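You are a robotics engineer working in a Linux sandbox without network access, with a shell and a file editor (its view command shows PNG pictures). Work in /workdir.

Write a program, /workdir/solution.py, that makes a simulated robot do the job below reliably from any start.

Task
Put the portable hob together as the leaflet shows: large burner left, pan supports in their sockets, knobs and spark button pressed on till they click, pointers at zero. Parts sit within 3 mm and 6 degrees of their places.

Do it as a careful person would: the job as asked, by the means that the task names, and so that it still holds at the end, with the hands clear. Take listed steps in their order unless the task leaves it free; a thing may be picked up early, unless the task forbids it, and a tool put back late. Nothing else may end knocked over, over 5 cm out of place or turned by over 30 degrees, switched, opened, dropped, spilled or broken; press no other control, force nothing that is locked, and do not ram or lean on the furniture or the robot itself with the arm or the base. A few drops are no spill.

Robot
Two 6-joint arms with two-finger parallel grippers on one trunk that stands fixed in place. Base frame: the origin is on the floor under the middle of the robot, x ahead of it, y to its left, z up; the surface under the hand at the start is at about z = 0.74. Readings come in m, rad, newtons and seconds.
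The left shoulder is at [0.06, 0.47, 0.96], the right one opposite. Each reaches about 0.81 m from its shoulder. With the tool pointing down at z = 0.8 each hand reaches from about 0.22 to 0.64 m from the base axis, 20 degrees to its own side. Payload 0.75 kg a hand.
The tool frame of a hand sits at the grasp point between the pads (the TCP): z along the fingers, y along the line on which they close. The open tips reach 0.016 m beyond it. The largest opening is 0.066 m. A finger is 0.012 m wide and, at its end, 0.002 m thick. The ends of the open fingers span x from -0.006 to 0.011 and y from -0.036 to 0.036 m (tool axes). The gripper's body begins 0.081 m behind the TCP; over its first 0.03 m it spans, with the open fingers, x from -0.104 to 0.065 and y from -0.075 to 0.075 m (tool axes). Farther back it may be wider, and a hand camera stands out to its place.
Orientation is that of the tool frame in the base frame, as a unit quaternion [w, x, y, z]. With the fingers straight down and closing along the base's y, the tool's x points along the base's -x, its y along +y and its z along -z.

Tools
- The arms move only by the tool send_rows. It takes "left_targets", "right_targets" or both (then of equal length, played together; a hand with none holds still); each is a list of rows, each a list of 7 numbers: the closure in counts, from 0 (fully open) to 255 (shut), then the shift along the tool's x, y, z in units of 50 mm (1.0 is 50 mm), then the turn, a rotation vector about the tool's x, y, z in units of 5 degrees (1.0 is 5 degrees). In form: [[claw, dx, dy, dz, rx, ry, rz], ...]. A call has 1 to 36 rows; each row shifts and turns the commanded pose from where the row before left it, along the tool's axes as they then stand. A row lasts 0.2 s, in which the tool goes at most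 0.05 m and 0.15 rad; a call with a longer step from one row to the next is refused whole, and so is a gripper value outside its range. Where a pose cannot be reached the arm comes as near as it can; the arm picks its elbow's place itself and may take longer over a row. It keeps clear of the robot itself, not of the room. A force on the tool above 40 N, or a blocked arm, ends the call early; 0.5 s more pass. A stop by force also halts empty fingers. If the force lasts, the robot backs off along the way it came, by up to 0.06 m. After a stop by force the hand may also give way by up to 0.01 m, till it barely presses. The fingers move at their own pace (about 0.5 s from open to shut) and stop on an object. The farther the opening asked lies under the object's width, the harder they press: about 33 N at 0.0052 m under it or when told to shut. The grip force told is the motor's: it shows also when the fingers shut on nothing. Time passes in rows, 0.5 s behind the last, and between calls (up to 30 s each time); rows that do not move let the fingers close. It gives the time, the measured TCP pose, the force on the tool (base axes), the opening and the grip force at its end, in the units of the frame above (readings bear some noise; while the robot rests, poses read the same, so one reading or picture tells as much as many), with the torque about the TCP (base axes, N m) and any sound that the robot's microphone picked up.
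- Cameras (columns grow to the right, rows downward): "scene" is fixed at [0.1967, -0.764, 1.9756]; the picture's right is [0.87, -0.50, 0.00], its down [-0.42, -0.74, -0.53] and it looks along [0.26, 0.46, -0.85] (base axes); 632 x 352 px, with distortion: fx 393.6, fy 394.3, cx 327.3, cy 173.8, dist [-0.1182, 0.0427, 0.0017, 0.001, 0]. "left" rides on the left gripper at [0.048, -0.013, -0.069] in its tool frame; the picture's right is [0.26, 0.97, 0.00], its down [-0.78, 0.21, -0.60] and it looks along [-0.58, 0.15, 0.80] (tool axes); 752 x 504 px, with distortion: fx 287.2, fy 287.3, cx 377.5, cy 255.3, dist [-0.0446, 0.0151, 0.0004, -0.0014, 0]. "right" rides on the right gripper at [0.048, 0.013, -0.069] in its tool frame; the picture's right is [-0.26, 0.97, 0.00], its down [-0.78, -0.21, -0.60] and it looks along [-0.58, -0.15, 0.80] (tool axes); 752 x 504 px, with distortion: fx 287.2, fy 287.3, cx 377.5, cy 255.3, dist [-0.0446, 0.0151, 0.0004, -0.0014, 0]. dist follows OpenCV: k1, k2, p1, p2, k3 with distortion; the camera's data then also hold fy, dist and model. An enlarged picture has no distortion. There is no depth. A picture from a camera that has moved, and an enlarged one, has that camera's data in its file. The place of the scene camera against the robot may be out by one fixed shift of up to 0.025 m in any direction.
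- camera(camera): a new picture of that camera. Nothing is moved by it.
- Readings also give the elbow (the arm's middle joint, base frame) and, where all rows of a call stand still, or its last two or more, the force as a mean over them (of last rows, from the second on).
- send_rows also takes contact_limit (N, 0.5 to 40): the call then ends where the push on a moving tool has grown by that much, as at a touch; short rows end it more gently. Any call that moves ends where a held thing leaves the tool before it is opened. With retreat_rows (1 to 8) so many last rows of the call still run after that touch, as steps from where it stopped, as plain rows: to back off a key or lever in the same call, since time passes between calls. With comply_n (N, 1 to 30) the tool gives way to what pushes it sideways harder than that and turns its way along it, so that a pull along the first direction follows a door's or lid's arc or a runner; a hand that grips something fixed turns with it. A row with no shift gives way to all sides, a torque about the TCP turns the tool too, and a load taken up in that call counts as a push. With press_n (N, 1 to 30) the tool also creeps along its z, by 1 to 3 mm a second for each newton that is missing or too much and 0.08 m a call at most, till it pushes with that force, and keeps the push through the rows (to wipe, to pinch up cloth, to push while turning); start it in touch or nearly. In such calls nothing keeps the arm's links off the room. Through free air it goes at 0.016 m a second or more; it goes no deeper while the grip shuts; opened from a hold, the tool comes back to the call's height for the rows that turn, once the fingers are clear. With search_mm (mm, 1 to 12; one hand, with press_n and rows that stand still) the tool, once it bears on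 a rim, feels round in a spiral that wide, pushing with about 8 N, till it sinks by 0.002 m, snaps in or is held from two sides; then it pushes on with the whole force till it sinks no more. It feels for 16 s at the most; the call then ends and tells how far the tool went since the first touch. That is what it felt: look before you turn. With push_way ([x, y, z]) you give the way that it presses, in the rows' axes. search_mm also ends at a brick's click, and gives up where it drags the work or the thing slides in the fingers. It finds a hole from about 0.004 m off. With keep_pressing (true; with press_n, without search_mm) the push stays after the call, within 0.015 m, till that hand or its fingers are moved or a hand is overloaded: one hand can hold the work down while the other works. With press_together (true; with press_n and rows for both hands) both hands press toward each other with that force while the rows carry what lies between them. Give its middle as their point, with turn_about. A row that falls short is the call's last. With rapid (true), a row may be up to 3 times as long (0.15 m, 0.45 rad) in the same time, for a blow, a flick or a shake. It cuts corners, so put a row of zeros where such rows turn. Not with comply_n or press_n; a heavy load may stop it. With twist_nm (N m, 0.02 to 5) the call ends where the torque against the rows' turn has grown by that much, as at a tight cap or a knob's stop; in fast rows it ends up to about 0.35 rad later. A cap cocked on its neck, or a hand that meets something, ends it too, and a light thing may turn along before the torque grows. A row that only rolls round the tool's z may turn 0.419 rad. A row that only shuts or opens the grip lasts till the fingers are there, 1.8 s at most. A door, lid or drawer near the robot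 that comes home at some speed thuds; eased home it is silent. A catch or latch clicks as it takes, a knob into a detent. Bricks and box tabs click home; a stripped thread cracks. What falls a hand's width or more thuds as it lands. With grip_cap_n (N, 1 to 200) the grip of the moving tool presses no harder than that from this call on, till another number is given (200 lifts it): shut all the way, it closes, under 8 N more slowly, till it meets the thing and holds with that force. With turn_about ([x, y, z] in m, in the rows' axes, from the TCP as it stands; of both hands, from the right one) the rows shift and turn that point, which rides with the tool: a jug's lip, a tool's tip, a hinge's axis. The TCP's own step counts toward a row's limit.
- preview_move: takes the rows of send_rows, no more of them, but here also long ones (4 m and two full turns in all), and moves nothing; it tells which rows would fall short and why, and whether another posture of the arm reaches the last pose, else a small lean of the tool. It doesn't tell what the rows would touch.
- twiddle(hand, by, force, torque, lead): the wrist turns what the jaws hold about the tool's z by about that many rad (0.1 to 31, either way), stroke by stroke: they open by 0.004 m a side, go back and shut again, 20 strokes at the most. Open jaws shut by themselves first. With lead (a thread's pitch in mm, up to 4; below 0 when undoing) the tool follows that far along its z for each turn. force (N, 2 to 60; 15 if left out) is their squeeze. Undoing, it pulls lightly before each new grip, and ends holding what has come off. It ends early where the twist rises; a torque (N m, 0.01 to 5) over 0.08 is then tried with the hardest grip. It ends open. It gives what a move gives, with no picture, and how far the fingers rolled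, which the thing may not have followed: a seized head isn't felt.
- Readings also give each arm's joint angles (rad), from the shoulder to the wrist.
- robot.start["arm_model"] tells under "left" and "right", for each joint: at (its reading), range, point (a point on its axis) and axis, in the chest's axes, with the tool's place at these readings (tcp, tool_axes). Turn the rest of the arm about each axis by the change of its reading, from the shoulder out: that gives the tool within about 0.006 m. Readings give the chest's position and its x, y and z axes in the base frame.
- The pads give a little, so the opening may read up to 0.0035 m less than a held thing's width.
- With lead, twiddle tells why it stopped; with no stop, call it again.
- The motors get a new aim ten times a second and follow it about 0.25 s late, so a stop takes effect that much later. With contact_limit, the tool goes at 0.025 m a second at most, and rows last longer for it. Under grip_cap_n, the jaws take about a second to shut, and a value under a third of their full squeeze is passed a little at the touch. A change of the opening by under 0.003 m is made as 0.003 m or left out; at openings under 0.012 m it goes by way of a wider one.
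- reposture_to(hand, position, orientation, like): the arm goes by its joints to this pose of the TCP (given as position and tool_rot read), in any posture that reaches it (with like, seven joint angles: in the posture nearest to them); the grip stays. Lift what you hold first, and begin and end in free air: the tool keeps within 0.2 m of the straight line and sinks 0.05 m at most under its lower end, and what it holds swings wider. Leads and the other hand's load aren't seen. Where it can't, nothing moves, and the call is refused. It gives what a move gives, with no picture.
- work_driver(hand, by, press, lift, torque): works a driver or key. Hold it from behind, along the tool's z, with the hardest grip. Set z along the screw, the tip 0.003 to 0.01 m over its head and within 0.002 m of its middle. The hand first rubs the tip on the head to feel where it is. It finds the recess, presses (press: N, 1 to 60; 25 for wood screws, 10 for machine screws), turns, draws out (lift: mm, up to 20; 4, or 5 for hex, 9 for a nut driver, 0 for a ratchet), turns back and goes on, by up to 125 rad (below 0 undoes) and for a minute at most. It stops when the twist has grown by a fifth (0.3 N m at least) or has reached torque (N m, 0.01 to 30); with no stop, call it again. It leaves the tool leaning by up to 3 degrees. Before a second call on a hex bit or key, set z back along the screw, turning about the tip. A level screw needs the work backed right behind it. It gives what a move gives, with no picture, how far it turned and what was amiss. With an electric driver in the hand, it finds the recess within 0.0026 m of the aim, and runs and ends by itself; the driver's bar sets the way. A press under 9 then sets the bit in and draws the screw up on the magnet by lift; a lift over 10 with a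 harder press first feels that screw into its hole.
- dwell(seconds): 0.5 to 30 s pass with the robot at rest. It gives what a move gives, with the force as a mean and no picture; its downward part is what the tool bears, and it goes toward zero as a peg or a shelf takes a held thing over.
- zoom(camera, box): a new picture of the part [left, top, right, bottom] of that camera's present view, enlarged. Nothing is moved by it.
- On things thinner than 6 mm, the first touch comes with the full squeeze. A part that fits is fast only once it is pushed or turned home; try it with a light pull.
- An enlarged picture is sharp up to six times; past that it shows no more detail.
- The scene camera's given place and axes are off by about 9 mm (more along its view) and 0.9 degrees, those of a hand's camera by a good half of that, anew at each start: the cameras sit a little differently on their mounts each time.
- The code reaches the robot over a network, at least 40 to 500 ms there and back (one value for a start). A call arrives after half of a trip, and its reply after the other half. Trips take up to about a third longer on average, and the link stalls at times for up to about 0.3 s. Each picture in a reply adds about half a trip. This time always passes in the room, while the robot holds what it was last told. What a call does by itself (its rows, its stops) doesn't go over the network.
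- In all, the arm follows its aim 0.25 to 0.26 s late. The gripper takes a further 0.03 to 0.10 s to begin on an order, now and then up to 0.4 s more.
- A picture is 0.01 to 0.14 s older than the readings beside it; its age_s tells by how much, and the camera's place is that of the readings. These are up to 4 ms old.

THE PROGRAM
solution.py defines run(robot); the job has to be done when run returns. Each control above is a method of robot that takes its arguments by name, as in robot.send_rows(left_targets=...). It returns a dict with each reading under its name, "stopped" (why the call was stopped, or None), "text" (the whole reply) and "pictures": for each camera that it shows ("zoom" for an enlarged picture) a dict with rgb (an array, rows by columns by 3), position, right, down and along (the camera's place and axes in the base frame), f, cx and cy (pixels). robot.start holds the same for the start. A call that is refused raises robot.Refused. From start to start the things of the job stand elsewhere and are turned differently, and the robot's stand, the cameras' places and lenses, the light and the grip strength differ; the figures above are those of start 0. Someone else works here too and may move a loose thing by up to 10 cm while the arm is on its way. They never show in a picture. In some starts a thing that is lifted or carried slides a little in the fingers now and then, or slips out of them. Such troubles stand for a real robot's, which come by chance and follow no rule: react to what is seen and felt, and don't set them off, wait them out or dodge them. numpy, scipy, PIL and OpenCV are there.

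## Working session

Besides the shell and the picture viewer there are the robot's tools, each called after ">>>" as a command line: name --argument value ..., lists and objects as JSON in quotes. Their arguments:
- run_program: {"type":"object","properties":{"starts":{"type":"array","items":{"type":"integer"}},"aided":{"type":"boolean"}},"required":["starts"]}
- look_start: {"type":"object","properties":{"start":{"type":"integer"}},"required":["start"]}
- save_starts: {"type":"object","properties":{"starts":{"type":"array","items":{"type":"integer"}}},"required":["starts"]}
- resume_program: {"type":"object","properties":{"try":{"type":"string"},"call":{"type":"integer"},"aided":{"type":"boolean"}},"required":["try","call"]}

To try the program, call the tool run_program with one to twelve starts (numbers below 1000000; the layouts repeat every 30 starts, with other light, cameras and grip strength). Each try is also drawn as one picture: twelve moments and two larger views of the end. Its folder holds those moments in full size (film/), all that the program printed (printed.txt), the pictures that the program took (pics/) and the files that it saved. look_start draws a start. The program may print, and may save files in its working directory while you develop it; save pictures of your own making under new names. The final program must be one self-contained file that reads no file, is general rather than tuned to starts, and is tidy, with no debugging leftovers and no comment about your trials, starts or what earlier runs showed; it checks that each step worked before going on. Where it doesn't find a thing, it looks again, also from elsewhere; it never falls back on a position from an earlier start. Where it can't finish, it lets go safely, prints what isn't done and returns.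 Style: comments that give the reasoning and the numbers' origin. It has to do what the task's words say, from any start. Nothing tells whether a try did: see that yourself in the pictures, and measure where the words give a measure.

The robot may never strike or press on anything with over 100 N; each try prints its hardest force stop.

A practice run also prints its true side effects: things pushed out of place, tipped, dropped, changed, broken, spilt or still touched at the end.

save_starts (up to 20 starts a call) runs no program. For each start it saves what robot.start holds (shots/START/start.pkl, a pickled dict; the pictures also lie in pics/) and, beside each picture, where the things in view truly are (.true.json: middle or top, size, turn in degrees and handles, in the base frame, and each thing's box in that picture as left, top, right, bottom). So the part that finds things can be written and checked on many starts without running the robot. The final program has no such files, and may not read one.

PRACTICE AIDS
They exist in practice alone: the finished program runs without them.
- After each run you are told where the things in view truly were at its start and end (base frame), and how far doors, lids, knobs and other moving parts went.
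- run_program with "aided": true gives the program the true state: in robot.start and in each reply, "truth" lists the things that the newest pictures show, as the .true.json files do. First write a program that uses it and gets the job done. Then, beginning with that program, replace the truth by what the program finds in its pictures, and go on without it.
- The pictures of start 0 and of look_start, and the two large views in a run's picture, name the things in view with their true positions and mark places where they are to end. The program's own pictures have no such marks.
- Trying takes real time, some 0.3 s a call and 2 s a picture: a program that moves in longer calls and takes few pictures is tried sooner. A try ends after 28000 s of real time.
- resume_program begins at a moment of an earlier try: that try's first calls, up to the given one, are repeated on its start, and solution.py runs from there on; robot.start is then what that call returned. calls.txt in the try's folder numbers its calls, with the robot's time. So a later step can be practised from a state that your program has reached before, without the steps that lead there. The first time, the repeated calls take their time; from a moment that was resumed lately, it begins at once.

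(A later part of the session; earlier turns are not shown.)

```bash
cd /workdir && cat src/e_arm.py src/f_room.py
```

```text
# ---------------------------------------------------------------- the arms

class Setback(Exception):
    """A step did not work out; the part is looked at afresh and tried again."""


class Arm:
    """One arm: its kinematics, the errors of its readings, and moves that allow for its friction.

    Joint angles q are the readings without the dummy third one, signed as on the right arm.
    """

    LIMITS = np.array([[-3.05, -1.81, 0.2, -3.05, 0.0, -3.05], [3.05, 1.22, 3.1, 3.05, 2.19, 3.05]])
    # From comparing commands with readings: how far a joint hangs below its command, per m of the hand's
    # lever; half the band in which friction holds it (the shoulder's grows with the lever); and its scatter.
    SAG = np.array([0, 34, 29, 41, 5, 0]) / 1000
    PLAY, PLAY_PER_LEVER = np.array([[1.1, 0, 8.2, 1.3, 3.3, 2.2], [0, 28, 0, 0, 0, 0]]) / 1000
    SCATTER = np.array([1.2, 3, 6, 4, 4, 4]) / 1000
    STIFFNESS = np.array([300, 290, 300, 90, 90, 90])   # N m per rad, from pressing on a firm top
    TIP = np.array([2.0, 0.0, 16.0])     # the fingers' ends in the tool frame, from the robot's description
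    # Prior spread of the calibration: joint zeros, sag under gravity, shoulder's place, camera's mount.
    SPREAD = np.r_[0.008, 0.02, 0.008, 0.05, 0.05, 0.07, 0.01, 0.015, 0.02, 0.02, 8, 8, 4, np.full(3, 0.012), np.full(3, 8.0)]

    def __init__(self, robot, side):
        self.robot, self.side = robot, side
        model = robot.start['arm_model'][side]
        points = 1000 * np.array(model['point'])
        self.shoulder = points[1] + [0, 0, 1000 * robot.start['chest position'][2]]
        self.signs = np.array([1, 1, 1, 1, 1, 1] if model['axis'][0][2] > 0 else [-1, 1, 1, -1, 1, -1])
        self.upper, self.fore = norm(points[3] - points[1]), norm(points[5] - points[3])
        self.hand = norm(1000 * np.array(model['tcp']) - points[5])
        rise = points[3] - points[1]
        outward = rise[:2] @ unit(points[5, :2] - points[1, :2])
        self.upright = np.arctan2(rise[2], outward) + model['at'][1]     # the upper arm's slope at q = 0
        self.sounds = ''
        self.read(robot.start)

        picture = robot.start['pictures'][side]
        camera = shift(1000 * np.array(picture['position']))
        camera[:3, :3] = Rotation.from_matrix(np.array([picture[k] for k in ('right', 'down', 'along')]).T).as_matrix()
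        self.given_mount = inv(self.forward(self.q)) @ camera
        self.lens = picture['f'], np.array([picture['cx'], picture['cy']]), np.array(picture['rgb'].shape[1::-1])
        self.errors = np.zeros(len(self.SPREAD))
        self.grip_to_camera = shift(-self.TIP) @ self.given_mount
        self.sightings, self.knows_fingertips = [], False

        self.held = None       # the pose in the grip frame of what it holds
        self.command, self.claw = self.q.copy(), 0.0
        self.drift = np.zeros(6)     # what the joints lately were off beyond sag and play

    def read(self, reply):
        self.q = self.signs * np.delete(reply[self.side + '_joint angles'], 2)
        self.opening = 1000 * reply[self.side + '_width']
        self.force = np.array(reply[self.side + '_ft_force'])
        self.sounds += str(reply.get('heard') or '')
        self.reply = reply

    # -- kinematics

    def links(self, q):
        """The frames at the elbow, the wrist and the tool."""
        q = np.moveaxis(q, -1, 0)
        elbow = shift(self.shoulder) @ turn(2, q[0]) @ turn(1, q[1] - self.upright) @ shift(self.upper, 0, 0)
        wrist = elbow @ turn(1, self.upright + q[2] - np.pi / 2) @ shift(self.fore, 0, 0) @ turn(0, q[3])
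        tool = wrist @ turn(1, q[4]) @ turn(0, q[5]) @ shift(self.hand, 0, 0) @ turn(1, np.pi / 2)
        return elbow, wrist, tool

    def forward(self, q):
        return self.links(q)[2]

    def inverse(self, tool):
        """Joint angles (elbow up, wrist bent down) for a tool pose, and by how many mm it is out of reach."""
        wrist = tool[..., :3, 3] - self.hand * tool[..., :3, 2] - self.shoulder
        waist = np.arctan2(wrist[..., 1], wrist[..., 0])
        rise = np.arctan2(wrist[..., 2], norm(wrist[..., :2]))
        a, b = self.upper, self.fore
        span = np.clip(norm(wrist), 150, a + b - 6)       # the last 6 mm would need a straight elbow
        shoulder = self.upright - rise - np.arccos((a * a + span ** 2 - b * b) / (2 * a * span))
        dip = np.arccos((b * b + span ** 2 - a * a) / (2 * b * span)) - rise
        M = turn(1, -dip) @ turn(2, -waist) @ tool @ turn(1, -np.pi / 2)
        q = [waist, shoulder, dip + np.pi / 2 - shoulder, np.arctan2(M[..., 1, 0], -M[..., 2, 0]),
             np.arccos(np.clip(M[..., 0, 0], -1, 1)), np.arctan2(M[..., 0, 1], M[..., 0, 2])]
        return np.stack(q, -1), np.abs(norm(wrist) - span)

    def levers(self, q):
        """The lever in m that a weight in the hand has about each joint."""
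        elbow, wrist, tool = self.links(q)
        joints = [(elbow[..., :3, 1], self.shoulder), (elbow[..., :3, 1], elbow[..., :3, 3]),
                  (wrist[..., :3, 0], wrist[..., :3, 3]), (wrist[..., :3, 1], wrist[..., :3, 3])]
        levers = [np.cross(tool[..., :3, 3] - place, axis)[..., 2] / 1000 for axis, place in joints]
        return np.insert(np.stack(levers, -1), [0, 4], 0, axis=-1)

    def bend(self, q, errors):
        """True minus read joint angles: a zero error, and a give that grows with the lever."""
        return errors[:6] + np.r_[0, errors[6:10], 0] * self.levers(q)

    def camera_at(self, q, errors=None):
        errors = self.errors if errors is None else errors
        return shift(errors[10:13]) @ self.forward(q + self.bend(q, errors)) @ self.given_mount @ pose_of(errors[13:])

    def grip_at(self, q):
        return self.camera_at(q) @ inv(self.grip_to_camera)

    @property
    def grip(self):
        return self.grip_at(self.q)

    def solve(self, grip):
        """The readings at which the grip frame truly has that pose, and whether the arm can go there."""
        mount = self.given_mount @ pose_of(self.errors[13:])
        true, short = self.inverse(shift(-self.errors[10:13]) @ grip @ self.grip_to_camera @ inv(mount))
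        q = true - self.bend(true - self.errors[:6], self.errors)
        q = true - self.bend(q, self.errors)
        # The wrist's two rolls line up at q[4] = 0 and would swing wildly near there.
        free = np.all((q > self.LIMITS[0] + 0.06) & (q < self.LIMITS[1] - 0.06), axis=-1) & (q[..., 4] > 0.14)
        return q, free & (q[..., 2] > 0.36) & (short < 0.5)

    def reach(self, grip, point=(0, 0, 0)):
        """The joint angles for a grip pose. If the arm is too short, the hand leans so that the point still gets there."""
        low, high = self.LIMITS[0] + [0.03, 0.03, 0.12, 0.03, 0.1, 0.03], self.LIMITS[1] - 0.03

        def misses(q):
            miss = inv(grip) @ self.grip_at(q)
            return np.r_[apply(miss, np.array(point)) - point, 20 * vector_of(miss)[:3]]

        return least_squares(misses, np.clip(self.solve(grip)[0], low, high), bounds=(low, high), max_nfev=20).x

    def raised(self, q, height):
        """The joint angles with the tool that much higher, and drawn in if the arm is too short for that."""
        q = self.inverse(shift(0, 0, height) @ self.forward(q))[0] if height > 0 else q
        return np.clip(q, *self.LIMITS)

    # -- moves

    def send(self, commands, rest=2):
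        """Command a list of joint angles, one row each. Returns why the arm was stopped, if it was."""
        rows = []
        for command in commands:
            whole = vector_of(inv(self.forward(self.command)) @ self.forward(command))
            count = int(max(norm(whole[3:]) / 45, norm(whole[:3]) / 0.135)) + 1        # within a row's limits
            poses = self.forward(np.linspace(self.command, command, count + 1))
            rows += [[self.claw, *step[3:] / 50, *step[:3] / (5 * DEG)] for step in vector_of(inv(poses[:-1]) @ poses[1:])]
            self.command = command
        rows = np.array(rows + [[self.claw, 0, 0, 0, 0, 0, 0]] * rest).tolist()
        for first in range(0, len(rows), 36):
            self.read(self.robot.send_rows(**{self.side + '_targets': rows[first:first + 36]}))
            stopped = self.reply['stopped']
            if stopped:
                self.restart()
                return stopped
        return None

    def command_for(self, q, way):
        """The command that brings the joints to q when they move that way (1, -1, or 0 to stay put)."""
        levers = self.levers(q)
        return q + way * (self.PLAY + self.PLAY_PER_LEVER * np.abs(levers)) - self.SAG * levers - self.drift

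    def follow(self, path, pace=10.0, gain=0.6):
        """Go through a list of joint angles at a pace of so many mm a row.

        Where the fingertips end up corrects the drift, by that gain (one number, or one for each of
        x, y and z). The drift changes from place to place, so a long way starts without it.
        """
        commands, start = [], self.q
        self.drift *= np.exp(-(norm(path[-1] - start) / 0.6) ** 2)
        for end in path:
            fine = self.forward(np.linspace(start, end, 9))
            steps = 8 * np.abs(vector_of(inv(fine[:-1]) @ fine[1:]))
            rows = max(norm(steps[:, 3:]).max() / pace, norm(steps[:, :3]).max() / 0.11, np.abs(end - start).max() / 0.15)
            commands += list(self.command_for(np.linspace(start, end, int(rows) + 2), np.clip((end - start) / self.SCATTER, -1, 1)))
            start = end
        stopped = self.send(commands)
        if stopped:
            raise Setback(stopped)
        here, wanted = self.grip[:3, 3], self.grip_at(path[-1])[:3, 3]
        self.drift += np.clip(self.q - self.aim(here + gain * (wanted - here)), -0.012, 0.012)

    def close_in(self, grip, way_out, within):
        """Bring the grip frame to a pose, within so many mm along each of its axes. Returns whether it got there.

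        Every correction comes from above: where the joints turn round to lift, they jump by their play.
        """
        def miss():
            return np.max(np.abs((inv(grip) @ self.grip)[:3, 3]) / within)

        for _ in range(5):
            above = (self.grip - grip)[2, 3]
            if miss() < 1:
                break
            if above > 3 and self.force[2] > 8:       # it bears on something; in free air friction feigns 4 N
                return False
            self.follow([self.reach(T) for T in [shift(8 * way_out) @ grip] * int(above < 3) + [grip]], pace=6)
        return miss() < 1.6

    def rates(self, q):
        """Where the fingertips are, and how they move with each joint (3 x 6)."""
        places = self.grip_at(q + 1e-4 * np.eye(7, 6, -1))[:, :3, 3]
        return places[0], (places[1:] - places[0]).T / 1e-4

    def aim(self, place):
        """The joint angles that bring the fingertips to a place, with the wrist as it stands."""
        q = self.q.copy()
        for _ in range(4):
            here, rates = self.rates(q)
            q[:3] += np.clip(np.linalg.solve(rates[:, :3], place - here), -0.15, 0.15)
            q[2] = max(q[2], 0.3)       # short of a straight elbow
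        return q

    def push(self, q, force):
        """Bear down from q with so many N: each soft joint is commanded beyond its place by its share of the load."""
        turns = self.rates(q)[1].T @ (-force * UP) / 1000 / self.STIFFNESS
        return self.send(list(np.linspace(self.command, self.command_for(q, np.clip(turns / 0.01, -1, 1)) + turns, 4)[1:]), rest=3)

    def restart(self):
        """Make the commanded pose known: have the robot take the present pose as its aim."""
        self.command = self.command_for(self.q, 0)
        tool = self.forward(self.command)
        x, y, z, w = Rotation.from_matrix(tool[:3, :3]).as_quat()
        try:
            self.read(self.robot.reposture_to(hand=self.side, position=(tool[:3, 3] / 1000).tolist(), orientation=[w, x, y, z],
                                              like=np.insert(self.signs * self.command, 2, 0).tolist()))
        except self.robot.Refused:
            self.command = self.q.copy()        # a stop leaves the aim about where the arm is

    def set_opening(self, opening, rows=4):
        self.claw = claw_for(opening)
        self.send([], rest=rows)

    # -- pictures

    def look(self, points=None):
        """A picture that is free of distortion, enlarged as far as it still shows the points."""
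        f, centre, size = self.lens
        camera = self.camera_at(self.q)
        low, high = np.zeros(2), size.astype(float)
        if points is not None:
            c = apply(inv(camera), points)
            pixels = np.clip(c[:, :2] / np.maximum(c[:, 2:], 1) * f + centre, 0, size)
            half = size / 2 * np.clip(np.max(np.ptp(pixels, axis=0) / size), 1 / 5, 1)
            middle = np.clip((pixels.min(axis=0) + pixels.max(axis=0)) / 2, half, size - half)
            low, high = middle - half, middle + half
        picture = self.robot.zoom(camera=self.side, box=[int(v) for v in (*low, *high)])['pictures']['zoom']
        return View(picture, camera, [(self.grip, partial(hidden_by, solid)) for solid in finger_solids(self.opening)])

    # -- calibration

    def note_hob(self, fit):
        """Keep a view of the hob for the calibration; the encoders' steps add 0.4 mm and 0.1 degrees of noise."""
        covariance = inv(fit.information + 1e-6 * np.eye(6)) + np.diag([0.0017] * 3 + [0.4] * 3) ** 2
        self.sightings.append((self.q.copy(), inv(fit.view.camera) @ fit.pose, inv(np.linalg.cholesky(covariance))))

    def calibrate(self, hob, trust):
        """Fit the arm's errors and the hob's place (known to trust mm) to all views of the hob."""
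        q, seen, weights = (np.array(column) for column in zip(*self.sightings))
        spread = np.r_[self.SPREAD, trust, trust, trust / 200]

        def placed(x):
            return hob @ shift(x[-3], x[-2], 0) @ turn(2, x[-1])

        def misses(y):
            x = y * spread
            miss = vector_of(inv(self.camera_at(q, x[:-3]) @ seen) @ placed(x))
            return np.r_[np.einsum('nij,nj->ni', weights, miss).ravel(), y]

        x = least_squares(misses, np.r_[self.errors, 0, 0, 0] / spread, loss='soft_l1', f_scale=3).x * spread
        self.errors = x[:-3]
        return placed(x)

    def find_fingertips(self):
        """Measure where the fingertips lie before the camera; wants a bright ground behind them."""
        guess = self.camera_at(self.q) @ inv(self.given_mount @ pose_of(self.errors[13:])) @ shift(self.TIP)
        outline = finger_outline(self.opening)
        view = self.look(apply(guess, np.vstack([outline[:, :3] + [dx, 0, 0] for dx in (-10, 10)])))
        view.blinds = []
        fit = Fit(view, lambda eye: outline, guess, [0.008] * 3 + [5] * 3)
        if fit.support > 0.8:
            self.grip_to_camera, self.knows_fingertips = inv(fit.pose) @ view.camera, True


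# ---------------------------------------------------------------- the room, and ways through it

def hand_points(opening):
    """Points on the hand's underside, in the grip frame: fingers, their rail, the camera, the block opposite."""
    back = np.array([0, 3, 6, 10, 15, 21, 28, 36, 45, 55, 66, 78.0])[:, None]
    edges = [((4.95, 0), (0.37, 0.1)), ((-4.95, 0), (-0.36, 0.1)), ((4.95, 2.1), (0.21, 0.44)), ((-4.95, 2.1), (-0.21, 0.44))]
    finger = np.vstack([[x, y + opening / 2, 0] + back * [dx, dy, -1] for (x, y), (dx, dy) in edges])
    rail = grid([-30, 26], np.linspace(-75, 75, 11), [-95])
    camera = grid([38, 63], [-25, 0, 25], [-82, -105])
    block = grid([-67, -87, -106], [-22, 0, 22], [-106, -130])
    wrist = np.vstack([ring_points(40, z, 8) for z in (-170, -220)])
    return np.vstack([finger, finger * [1, -1, 1], rail, camera, block, wrist])


class Part:
    """One piece of the kit: its seat in the hob's frame, and its pose when it was last seen."""

    def __init__(self, name, kind, x, y, z, yaw=0.0):
        self.name, self.kind, self.seat = name, kind, shift(x, y, z) @ turn(2, yaw)
        self.pose, self.fitted, self.clicked = None, False, False
        self.lost_at = None         # where to look for it when its pose is not known

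    def lose(self):
        if self.pose is not None:
            self.pose, self.lost_at = None, self.pose[:3, 3]


def kit():
    """The parts in the leaflet's order. Of each pair, the one that may have to change hands comes first."""
    liner, support, knob = Liner(), Support(), Knob()
    return [Part('right drip liner', liner, 0, RIGHT, 0), Part('left drip liner', liner, 0, LEFT, 0),
            Part('small burner head', Head(22), 0, RIGHT, 0.5), Part('large burner head', Head(29), 0, LEFT, 0.5),
            Part('large flame ring', Ring(29, 19), 0, LEFT, 28), Part('small flame ring', Ring(22, 12), 0, RIGHT, 28),
            Part('large burner cap', Cap(29), 0, LEFT, 38.5), Part('small burner cap', Cap(22), 0, RIGHT, 38.5),
            Part('left pan support', support, 0, LEFT, 0, 45 * DEG), Part('right pan support', support, 0, RIGHT, 0, 45 * DEG),
            Part('right knob', knob, SPINDLE_X, RIGHT, 1.2), Part('spark button', Button(), SPINDLE_X, 0, 1.2),
            Part('left knob', knob, SPINDLE_X, LEFT, 1.2)]


class Room:
    """What is known to stand on the table."""

    FAR = 50.0      # clearances are not told apart beyond this

    def __init__(self):
        self.hob = None
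        self.parts = kit()

    def others(self, part):
        return [other for other in self.parts if other is not part and other.pose is not None]

    def blinds(self, part=None):
        """All parts but that one, as things that block the sight."""
        return [(other.pose, other.kind.hides) for other in self.others(part)]

    def before(self, view, part=None):
        """The view with all that may hide a part: the hob and the other parts."""
        return view.behind(self.blinds(part) + [(self.hob, hob_hides)])

    def move_hob(self, hob):
        """The hob stands loose; where it is shifted, all that is on it goes along."""
        for part in self.others(None):
            if over_hob(apply(inv(self.hob), part.pose[:3, 3])):
                part.pose = hob @ inv(self.hob) @ part.pose
        self.hob = hob

    def clearance(self, X, part=None):
        """How far each point is from everything but that part."""
        if self.hob is None:
            return np.minimum(X[..., 2] - HOB_TOP - 70, self.FAR)
        on_hob = apply(inv(self.hob), X)
        body = np.max(np.abs(on_hob - HOB_MIDDLE) - HOB_HALF, axis=-1)
        floor, back = BOARD, LEAFLET_X
        if part is not None and part.pose is not None:       # where a part lies, neither a board nor the leaflet is
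            floor = np.clip(part.pose[2, 3], TABLE, BOARD)
            back = max(back, (inv(self.hob) @ part.pose)[0, 3] + min(part.kind.radius, 30))
        leaflet = np.maximum(0.9 * (back + 0.45 * (X[..., 2] - TABLE) - on_hob[..., 0]),      # it leans back
                             np.abs(on_hob[..., 1] - LEAFLET_Y) - LEAFLET_HALF)
        gap = np.minimum.reduce([body, leaflet, X[..., 2] - floor]).clip(max=self.FAR)
        groups = [(other.pose, other.kind.columns) for other in self.others(part)] + [(self.hob, HOB_COLUMNS)]
        for T, columns in groups:
            radii = columns[:, 2]
            tops = apply(T, columns[:, [0, 1, 3]]) + np.outer(radii * np.sin(tilt_of(T)), UP)
            extent = (norm(tops[:, :2] - T[:2, 3]) + radii).max()
            near = (X[..., 2] < tops[:, 2].max() + gap) & (norm(X[..., :2] - T[:2, 3]) < extent + gap)
            aside = np.abs((X[near][:, :2] @ [1, 1j])[:, None] - tops[:, :2] @ [1, 1j]) - radii
            gap[near] = np.minimum(gap[near], np.maximum(aside, X[near][:, 2:] - tops[:, 2]).min(axis=1))
        return gap

    def costs(self, arm, grips, part):
        """The joint angles for grip poses at a part, and how awkward each is (infinite: not possible)."""
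        q, ok = arm.solve(grips)
        points = hand_points(part.kind.opening)
        margin = 1.5 + 0.05 * norm(points)            # the hand's turn is less certain than its place
        room = np.min(self.clearance(apply(grips[ok], points), part) / margin, axis=-1)
        cost = np.full(ok.shape, np.inf)
        strain = 0.15 / q[ok, 4] + 0.3 / (q[ok, 2] - 0.25) + 0.1 * q[ok, 3] ** 2
        cost[ok] = np.where(room > 0.1, 3 / np.abs(room) + 10 * (room < 1) + strain, np.inf)
        return q, cost

    def plan(self, arm, part, source, goal):
        """The best way for an arm to move a part: its cost, and the grip poses in the part's and the goal's frame."""
        kind = part.kind
        holds, effort = kind.grips()
        steps = kind.symmetry or 72
        turns = turn(2, np.arange(steps) * 2 * np.pi / steps)
        holds = turns @ holds[:, None]
        (q_from, cost_from), (q_to, cost_to) = (self.costs(arm, T @ holds, part) for T in (source, goal))
        total = effort[:, None, None] + cost_from[:, :, None] + cost_to[:, None]
        total += 0.1 * np.abs(q_from[:, :, None] - q_to[:, None]).max(axis=-1)
        grip, i, j = np.unravel_index(np.argmin(total), total.shape)
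        return total[grip, i, j], holds[grip, i], holds[grip, j]

    def stops(self, part):
        """Free places on the hob, in its frame, where a part can be put down and taken anew."""
        kind = part.kind
        if kind.entry > 10 and not kind.clicks:          # it has a hole or a stem: on a burner's boss
            twins = [other for other in self.parts if type(other.kind) is type(kind) and other is not part]
            return [twin.seat for twin in twins if twin.pose is None or norm((self.hob @ twin.seat - twin.pose)[:2, 3]) > 40]
        places = [shift(SPINDLE_X, y, 0) for y in (45, -45, 145, -145)]
        rim = ring_points(kind.radius, 5, 16)
        free = [T for T in places if self.clearance(apply(self.hob @ T, rim), part).min() > 4]
        return [T @ turn(2, yaw) for T in free for yaw in np.arange(0, 360 if kind.symmetry else 1, 20) * DEG]

    def path(self, arm, goal, load=None):
        """Joint angles up, across and down to the goal, no higher than clears the hand and its load."""
        points = hand_points(arm.opening)
        if load is not None:
            points = np.vstack([points, apply(arm.held, load.kind.hull())])
        ends = np.array([arm.q, goal])
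        lowest = apply(arm.grip_at(ends), points)[..., 2].min(axis=1)
        at_ends = self.clearance(apply(arm.grip_at(ends), points), load).min(axis=1)
        wanted = 22.0 if np.abs(goal - arm.q).max() > 0.2 else min(at_ends.min() - 2, 22.0)
        for level in lowest.min() + np.arange(0, 260, 10):
            raised = np.array([arm.raised(q, max(level - z, 0)) for q, z in zip(ends, lowest)])
            if self.clearance(apply(arm.grip_at(np.linspace(*raised, 30)), points), load).min() >= wanted:
                break
        return [q for q, z in zip(raised, lowest) if level > z] + [goal]

    def vantages(self, arm, target, distances, margin=30.0):
        """Joint angles from which the camera sees the target past the fingers, and the directions in which it then looks at it."""
        azimuth, lean, roll, distance = grid(np.arange(-7, 8) * 0.25, np.arange(1, 8) * 0.12,
                                             np.arange(8) * np.pi / 4, distances).T
        grips = leaning(azimuth, lean, roll)
        cameras = grips @ arm.grip_to_camera
        rays = cameras[:, :3, :3] @ unit(np.array([0, -0.42, 1]))
        grips[:, :3, 3] = target - rays * distance[:, None] - cameras[:, :3, 3]
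        q, ok = arm.solve(grips)
        ok &= (rays[:, 2] < -0.7) & (np.abs(q[:, 3]) < 2) & (q[:, 4] > 0.3) & (q[:, 2] > 0.45)
        ok[ok] = self.clearance(apply(grips[ok], hand_points(FULL_OPENING))).min(axis=1) >= margin
        return q[ok], rays[ok]
```

```bash
cd /workdir && cat src/g_job.py
```

```text
# ---------------------------------------------------------------- the job

def offset(seat, pose, kind):
    """How far a pose is from a seat: sideways and upward in mm, and turned in rad."""
    miss = inv(seat) @ pose
    return norm(miss[:2, 3]), miss[2, 3], wrap(yaw_of(miss), 2 * np.pi / kind.symmetry) if kind.symmetry else 0.0


class Job:
    def __init__(self, robot):
        self.room = Room()
        self.arms = [Arm(robot, 'right'), Arm(robot, 'left')]
        self.out = list(self.arms)          # the arms that are not parked
        self.arm = self.arms[0]             # the one that moved last
        self.load = None                    # the part that it holds
        self.picked_at = None               # its joint angles where it took that part
        self.hob_here = None                # the hob as seen since it last travelled

    # -- getting about

    def travel(self, arm, goal):
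        """Move an arm, after parking the other: they share the room over the hob."""
        for other in [other for other in self.out if other is not arm]:
            self.park(other)
        self.out, self.arm, self.hob_here = [arm], arm, None
        arm.follow(self.room.path(arm, goal, self.load), pace=42, gain=0.5)

    def park(self, arm):
        home = shift(330, 0.9 * arm.shoulder[1], TABLE + 290) @ leaning(0, 0.1)
        arm.follow(self.room.path(arm, arm.solve(home)[0]), pace=42)
        self.out.remove(arm)

    def nearest(self, place):
        return min(self.arms, key=lambda arm: norm(place - arm.shoulder))

    def go_over(self, arm, place, views=(), axis=UP):
        """Go where the camera looks down on a place, about along an axis but unlike those views. Returns whether it can."""
        q, rays = self.room.vantages(arm, place, [250])
        if len(q):
            way = norm(q - arm.q)
            likeness = sum(np.exp(-(norm(rays - unit(place - view.eye)) / 0.5) ** 2) for view in views)
            arm.claw = 0.0
            self.travel(arm, q[np.argmax(-5 * rays @ axis - 2 * likeness - 0.3 * way - 9 * (way < 0.5))])
        return len(q) > 0

    # -- seeing

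    def calibrate(self, arm):
        """Find the hob, and learn from it how far the arm and its camera are from what they read."""
        room, known = self.room, self.room.hob is not None
        for place in ([room.hob[:3, 3]] if known else []) + list(grid([500, 400], [-60, 100, -220], [HOB_TOP])):
            fit = self.go_over(arm, place) and find_hob(arm.look())
            if fit:
                break
        else:
            raise Setback('the hob is not to be seen')
        room.hob = room.hob if known else on_table(fit.pose)
        tried = [arm.q]
        for _ in range(16):
            if fit:
                arm.note_hob(fit)
                room.hob = arm.calibrate(room.hob, 0.01 if known else 50)
            if len(arm.sightings) >= 6 and arm.knows_fingertips:
                return
            # Each next view is from the posture least like those before, which tells the errors apart.
            q, _ = room.vantages(arm, apply(room.hob, np.array([-50, 0, 0])), [180, 260], 45)
            novelty = np.min([norm((q - seen) * [3, 3, 3, 1, 2, 1]) for seen in tried], axis=0)
            self.travel(arm, q[np.argmax(novelty - 0.35 * norm(q - arm.q))])
            tried.append(arm.q)
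            fit = find_hob(arm.look())
            if fit and not arm.knows_fingertips:
                arm.find_fingertips()
        raise Setback('the %s arm could not be calibrated' % arm.side)

    def see_hob(self, view, place):
        """The hob as this picture shows it round a place on it, which cancels the error left in this posture.

        The wider the search, the more of the hob's outline it takes to be believed.
        """
        room = self.room
        view = view.behind(room.blinds())
        for start, sigma, support, count in ((self.hob_here, [0.003, 0.003, 0.003, 0.8, 0.8, 0.8], 0.6, 15),
                                             (room.hob, [0.006, 0.006, 0.006, 3, 3, 1.5], 0.6, 15),
                                             (room.hob, [0.006, 0.006, 0.05, 20, 20, 1.5], 0.7, 60)):
            fit = start is not None and Fit(view, hob_outline, start, sigma, start @ place)
            if fit and fit.support > support and fit.count > count:
                self.hob_here = fit.pose
                if fit.count > 60 and norm(((fit.pose - room.hob) @ place)[:2, 3]) > 3.5:      # more than the arm errs
                    room.move_hob(on_table(fit.pose))
                break
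        self.hob_here = room.hob if self.hob_here is None else self.hob_here
        return self.hob_here

    def see_held(self, goal):
        """Measure the held part and the hob in one picture. Returns the goal in the base frame, and whether the part was made out."""
        arm, part, hob = self.arm, self.load, self.room.hob
        if not part.kind.fills(arm.opening):
            raise Setback('it has slipped out of the fingers')
        part.pose = arm.grip @ arm.held
        view = arm.look(np.vstack([apply(part.pose, part.kind.hull()), apply(hob @ goal, ring_points(80, 0, 12))]))
        fit = locate_held(view.behind([(hob, hob_hides)]), part.kind, part.pose, arm.grip, self.hob_here is None)
        made_out = fit.support > 0.3 and fit.count > 15
        if made_out:
            part.pose, arm.held = fit.pose, inv(arm.grip) @ fit.pose
        return self.see_hob(view, goal) @ goal, made_out

    def is_seated(self, part):
        """Whether a part that stands free is in its seat, well within the task's 3 mm and 6 degrees.

        Glare or hidden edges can spoil one picture, so it takes three, from different sides, to say no.
        """
        room, kind, views = self.room, part.kind, []
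        if offset(room.hob @ part.seat, part.pose, kind)[0] > 15 or tilt_of(part.pose) > 0.2:
            return False
        for again in (False, True, True):
            if again:
                self.go_over(self.arm, part.pose[:3, 3], views[1:])
            view = self.arm.look(apply(part.pose, ring_points(85, 0, 12)))
            seat = self.see_hob(view, part.seat) @ part.seat
            views.append(room.before(view, part))
            start = seat @ turn(2, yaw_of(inv(seat) @ part.pose))
            snug, free = locate(views[-1], kind, start, 1.2, 0.3, 0.003), locate(views[-1], kind, start, 4, 3, 0.03)
            aside, _, turned = offset(seat, snug.pose, kind)
            fits = snug.support > max(0.55, free.support - 0.25) and snug.count > 20
            if fits and aside < 2.7 and abs(turned) < 5 * DEG and (part.clicked or not kind.clicks):
                part.pose = room.hob @ part.seat @ inv(seat) @ snug.pose
                return True
        part.pose = snug.pose
        if not fits and not self.survey(part, snug.pose):
            raise Setback('it is not where it was put')
        return False

    def take_stock(self, view):
        """Give each part that is missing a place, if the picture shows one of its kind that is not accounted for.

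        Caps are plain discs, which many things resemble. They come last, when the others block the sight.
        """
        room = self.room
        for kind in sorted(dict.fromkeys(part.kind for part in room.parts), key=lambda kind: isinstance(kind, Cap)):
            missing = [part for part in room.parts if part.kind is kind and part.pose is None]
            for level in sorted({BOARD - 2, HOB_TOP} | {HOB_TOP + p.seat[2, 3] for p in missing if p.seat[2, 3] > 10}) if missing else ():
                for pose in spot(room.before(view), kind, level):
                    place = apply(inv(room.hob), pose[:3, 3])
                    rivals = [other for other in room.others(None) if other.kind is kind or not other.fitted]
                    taken = any(norm((other.pose - pose)[:2, 3]) < 20 for other in rivals)
                    if missing and not taken and over_hob(place) == (level > BOARD) and place[0] < LEAFLET_X + 40:
                        missing.pop(0).pose = pose

    def scan(self, near=None):
        """Pictures of the table, each with the place it aims at: first near a place, or else beside the hob."""
        room, eyes = self.room, []
        cells = grid(np.arange(-220, 141, 30), np.arange(-540, 541, 30), [0.0])
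        beside = ~over_hob(cells)
        cells = apply(room.hob, cells + np.outer(beside, (BOARD - HOB_TOP) * UP))
        apart = norm(cells[:, None] - cells)
        if near is None:
            hope = np.where(beside & (apart[~beside].min(axis=0) < 290) & (np.abs(cells[:, 1] - room.hob[1, 3]) > 200), 1, 0.05)
        else:
            hope = 0.01 + np.exp(-(norm((cells - near)[:, :2]) / 110) ** 2)
        for _ in range(24):
            at_work = np.array([self.nearest(cell) in self.out for cell in cells])
            best = np.argmax((apart < 100) @ hope * (1 + 2 * at_work))
            arm = self.nearest(cells[best])
            q, _ = room.vantages(arm, cells[best], [260, 320])
            hope[apart[best] < 50] *= 0.5
            if len(q):
                cameras = arm.camera_at(q)
                seen = in_sight(cameras, cells)
                stale = sum(norm(cameras[:, :3, 3] - eye) < 80 for eye in eyes)     # it would show the same again
                choice = np.argmax(seen @ hope * (1 - 0.04 * norm(q - arm.q)) / (1 + stale))
                hope[seen[choice]] *= 0.15
                eyes.append(cameras[choice, :3, 3])
                arm.claw = 0.0
                self.travel(arm, q[choice])
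                yield arm.look(), cells[best]

    def search(self, wanted, near=None):
        """Look over the table till those parts are found standing upright."""
        for view, _ in self.scan(near) if wanted else ():
            self.take_stock(view)
            if all(part.pose is not None for part in wanted):
                break

    def survey(self, part, guess):
        """Look at where a part seems to lie from three to five sides, to learn how it leans. Returns whether it is there."""
        kind, views, guesses = part.kind, [], [guess]
        middle = apply(guess, kind.key[1] * UP)
        part.pose = guess                   # the hand keeps clear of it
        while len(views) < 5 and self.go_over(self.nearest(middle), middle, views, guesses[0][:3, 2]):
            views.append(self.room.before(self.arm.look(middle + ring_points(kind.radius + 45, 0, 12)), part))
            guesses = spot_aslant(views[-1], kind, middle - kind.key[1] * UP, 30)[:3] + guesses
            if len(views) >= 3:
                pose = agreed(views, kind, guesses)
                if pose is not None:
                    part.pose = pose
                    return True
                if len(guesses) == 1:
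                    break
        part.lose()
        return False

    def find(self, part):
        """Look for a part that is lost. If it has fallen, it may lean on anything."""
        room, kind, near, tried = self.room, part.kind, part.lost_at, []
        for view, place in self.scan(near):
            self.take_stock(view)
            guesses = [] if part.pose is None else [part.pose]
            for level in sorted((BOARD + 12, HOB_TOP + 25), key=lambda level: abs(level - place[2])):
                guesses += spot_aslant(room.before(view, part), kind, np.r_[place[:2], level], 160)[:2]
            # The other part of its sort, seen nearer or farther, would pass for it.
            known = [other.pose for other in room.others(part) if type(other.kind) is type(kind)]
            for guess in guesses:
                sights = unit(apply(np.array([guess] + known + tried), kind.key[1] * UP[None])[:, 0] - view.eye)
                if np.all(norm(sights[1:] - sights[0]) > 0.04):
                    tried.append(guess)
                    if self.survey(part, guess):
                        return
            part.pose, part.lost_at = None, near
        raise Setback('it is not to be found')

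    def look_round(self, part):
        """Find the loose neighbours of a part anew: someone may have moved one into the way."""
        place = part.pose[:3, 3]
        near = [other for other in self.room.others(part) if not other.fitted and norm(other.pose[:3, 3] - place) < 250]
        for other in near:
            other.lose()
        self.search(near, place)

    # -- handling

    def route(self, part):
        """The next move for a part: the arm, the goal in the hob's frame, and the grip there and at the part.

        If no arm can take it straight to its seat, it is first put down where one can.
        """
        room, kind = self.room, part.kind

        def best(source, goal):
            return min(((*room.plan(arm, part, source, room.hob @ goal), arm, goal) for arm in self.arms), key=lambda way: way[0])

        ways = [best(part.pose, part.seat)]
        if ways[0][0] > 7:
            for stop in room.stops(part):
                cost, *way = best(part.pose, stop)
                if np.isfinite(cost):
                    ways.append((cost + best(room.hob @ stop, part.seat)[0], *way))
        cost, *way = min(ways, key=lambda way: way[0])
        if not np.isfinite(cost):
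            part.lose()             # it may have been seen amiss
            raise Setback('no arm can take it to its seat')
        return way

    def pick(self, arm, part, hold):
        """Come down on a part in steps, measuring it on the way, and lift it out of what it stands in."""
        kind, planned = part.kind, part.pose[:3, 3]
        tilt = 0.008 if tilt_of(part.pose) < 0.1 else min(kind.sway, 0.03)

        def grip(gap):
            """The grip pose, drawn back till the fingertips are that far over the part."""
            T = settled(part.pose) @ hold
            return T if gap is None else shift(kind.way_out(T) * (gap + kind.height - kind.grip_height)) @ T

        arm.claw = claw_for(kind.opening)
        for gap, aside, depth in ((28, 8, 3), (10, 2, 2)):
            self.travel(arm, arm.reach(grip(gap)))
            view = arm.look(apply(part.pose, ring_points(kind.radius + 2 * aside + 12, kind.height / 2, 12)))
            fit = locate(self.room.before(view, part), kind, settled(part.pose), aside, depth, tilt)
            if fit.support < 0.42 or fit.count < 15:          # an outline laid on the wrong place finds 0.3 at most
                part.lose()
                raise Setback('it is not where it was expected')
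            part.pose = fit.pose
            if norm(part.pose[:3, 3] - planned) > 12:
                raise Setback('it has moved')
        for gap, within in ((6, [4, 1.8, 7]), (None, [2.5, 1.8, 2.2])):
            if not arm.close_in(grip(gap), kind.way_out(grip(gap)), within):
                arm.follow([arm.reach(grip(40))], pace=12, gain=0)
                self.look_round(part)
                raise Setback('the fingers do not get to it')
        held = inv(arm.grip) @ part.pose
        arm.held = shift(0, -apply(held, hold[:3, 3])[1], 0) @ held          # the fingers centre it as they close
        self.load, self.picked_at, arm.sounds = part, arm.q, ''
        arm.set_opening(0)
        if not kind.fills(arm.opening):
            raise Setback('the fingers did not close on it')
        self.lift(kind.entry + 12)

    def lift(self, height):
        self.arm.follow([self.arm.aim(self.arm.grip[:3, 3] + height * UP)], pace=7, gain=0.3)

    def place(self, goal):
        """Lower the held part into its goal and see that it is in.

        It comes down in steps, so that the shoulder's friction always pulls the same way. The first
        step into the guide is 8 mm, which bears on a rim with 10 N if the part has missed. Bearing
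        down makes the soft arm creep outward, so it aims 0.7 mm short, from where a chamfer leads in.
        """
        arm, part, kind = self.arm, self.load, self.load.kind
        home = -kind.entry - 2

        def over(gap):
            short = 0.7 * unit((arm.shoulder - seat[:3, 3]) * [1, 1, 0])
            return arm.reach(shift(short + (kind.entry + gap) * UP) @ seat @ inv(arm.held), arm.held[:3, 3])

        seat = self.room.hob @ goal
        for _ in range(6):
            self.travel(arm, over(26))
            for gap in (15, 7, None):
                seat, made_out = self.see_held(goal)
                if gap:
                    arm.follow([over(gap)])
            if not made_out:
                raise Setback('it has shifted too far in the fingers')
            depth = max(home, -8)
            arm.follow([over(2), over(depth)], pace=4, gain=0)
            for patience in (2, 1, 0):
                seat, made_out = self.see_held(goal)
                aside, above, _ = offset(seat, part.pose, kind)
                down = made_out and above < (2.5 if depth > home else max(2.5, kind.entry / 2))
                if 'snap' in arm.sounds or down and aside < (1.8 if patience else 2.5):
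                    return
                if not (patience and made_out and aside < 3 and (down or above < kind.entry - 2.5)):
                    break
                depth = home
                arm.follow([over(home)], pace=4, gain=np.array([0.6, 0.6, 0]))
            self.lift(kind.entry + 16 - above)
        raise Setback('it does not go in')

    def press(self):
        """Bear down harder and harder till the part snaps onto its spindle; push fits take up to 30 N."""
        arm, start = self.arm, self.arm.q
        for force in (9, 16, 24, 31):
            if 'snap' in arm.sounds or arm.push(start, force):
                break
        arm.follow([arm.q], gain=0)

    def release(self):
        """Open the fingers and draw them back clear of the part."""
        arm, kind = self.arm, self.load.kind
        self.load.clicked = 'snap' in arm.sounds
        self.load = arm.held = None
        arm.set_opening(kind.opening)
        rise = kind.height - kind.grip_height + 24
        arm.follow([arm.aim(arm.grip[:3, 3] + kind.way_out(arm.grip) * rise)], pace=8, gain=0.3)

    def move(self, part):
        """One leg of a part's way to its seat."""
        start, end, arm, goal = self.route(part)
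        self.pick(arm, part, start)
        self.place(goal @ end @ inv(start))
        if part.kind.clicks and goal is part.seat:
            self.press()
        self.release()

    def recover(self):
        """After a setback, free the hand. What it still holds goes back to where it came from, unless it has clicked on."""
        arm, part = self.arm, self.load
        if part is None:
            return
        clicked = 'snap' in arm.sounds
        if part.kind.fills(arm.opening) and not clicked:
            self.lift(part.kind.entry + 12)
            self.travel(arm, arm.raised(self.picked_at, part.kind.entry + 12))
            arm.follow([self.picked_at], pace=5)
        part.pose = arm.grip @ arm.held
        if not clicked:
            part.lose()
        self.release()

    # -- the whole

    def install(self, part):
        """Bring a part into its seat, starting afresh after each setback."""
        part.fitted = False
        for _ in range(14):
            try:
                self.recover()
                if part.pose is None:
                    self.find(part)
                part.fitted = self.is_seated(part)
                if part.fitted:
                    return
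                self.move(part)
            except Setback as setback:
                print('%s: %s' % (part.name, setback))
        raise Setback('the %s could not be fitted' % part.name)

    def prepare(self):
        for arm in self.arms:
            arm.restart()
        for arm in self.arms:
            self.calibrate(arm)
        self.search(self.room.parts)

    def review(self):
        """Later steps may have knocked what was fitted before: see to all that lies open on top once more."""
        for side in (LEFT, RIGHT):
            on_top = [part for part in self.room.parts if part.kind.on_top and (part.seat[1, 3] >= 0) == (side > 0)]
            for part in on_top:
                place = part.pose[:3, 3]
                self.go_over(self.nearest(place), place)
                self.install(part)

    def finish(self):
        """Let go, and take the hands clear."""
        self.recover()
        for arm in list(self.out):
            arm.claw = 0.0
            self.park(arm)


def run(robot):
    job = Job(robot)
    try:
        job.prepare()
        for part in job.room.parts:
            job.install(part)
        job.review()
    except (Setback, robot.Refused) as trouble:
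        print('Giving up: %s' % trouble)
    for _ in range(3):
        try:
            job.finish()
            break
        except (Setback, robot.Refused) as trouble:
            print('Taking the hands clear: %s' % trouble)
    missing = [part.name for part in job.room.parts if not part.fitted]
    print('Not fitted: ' + ', '.join(missing) if missing else 'The hob is put together.')
```

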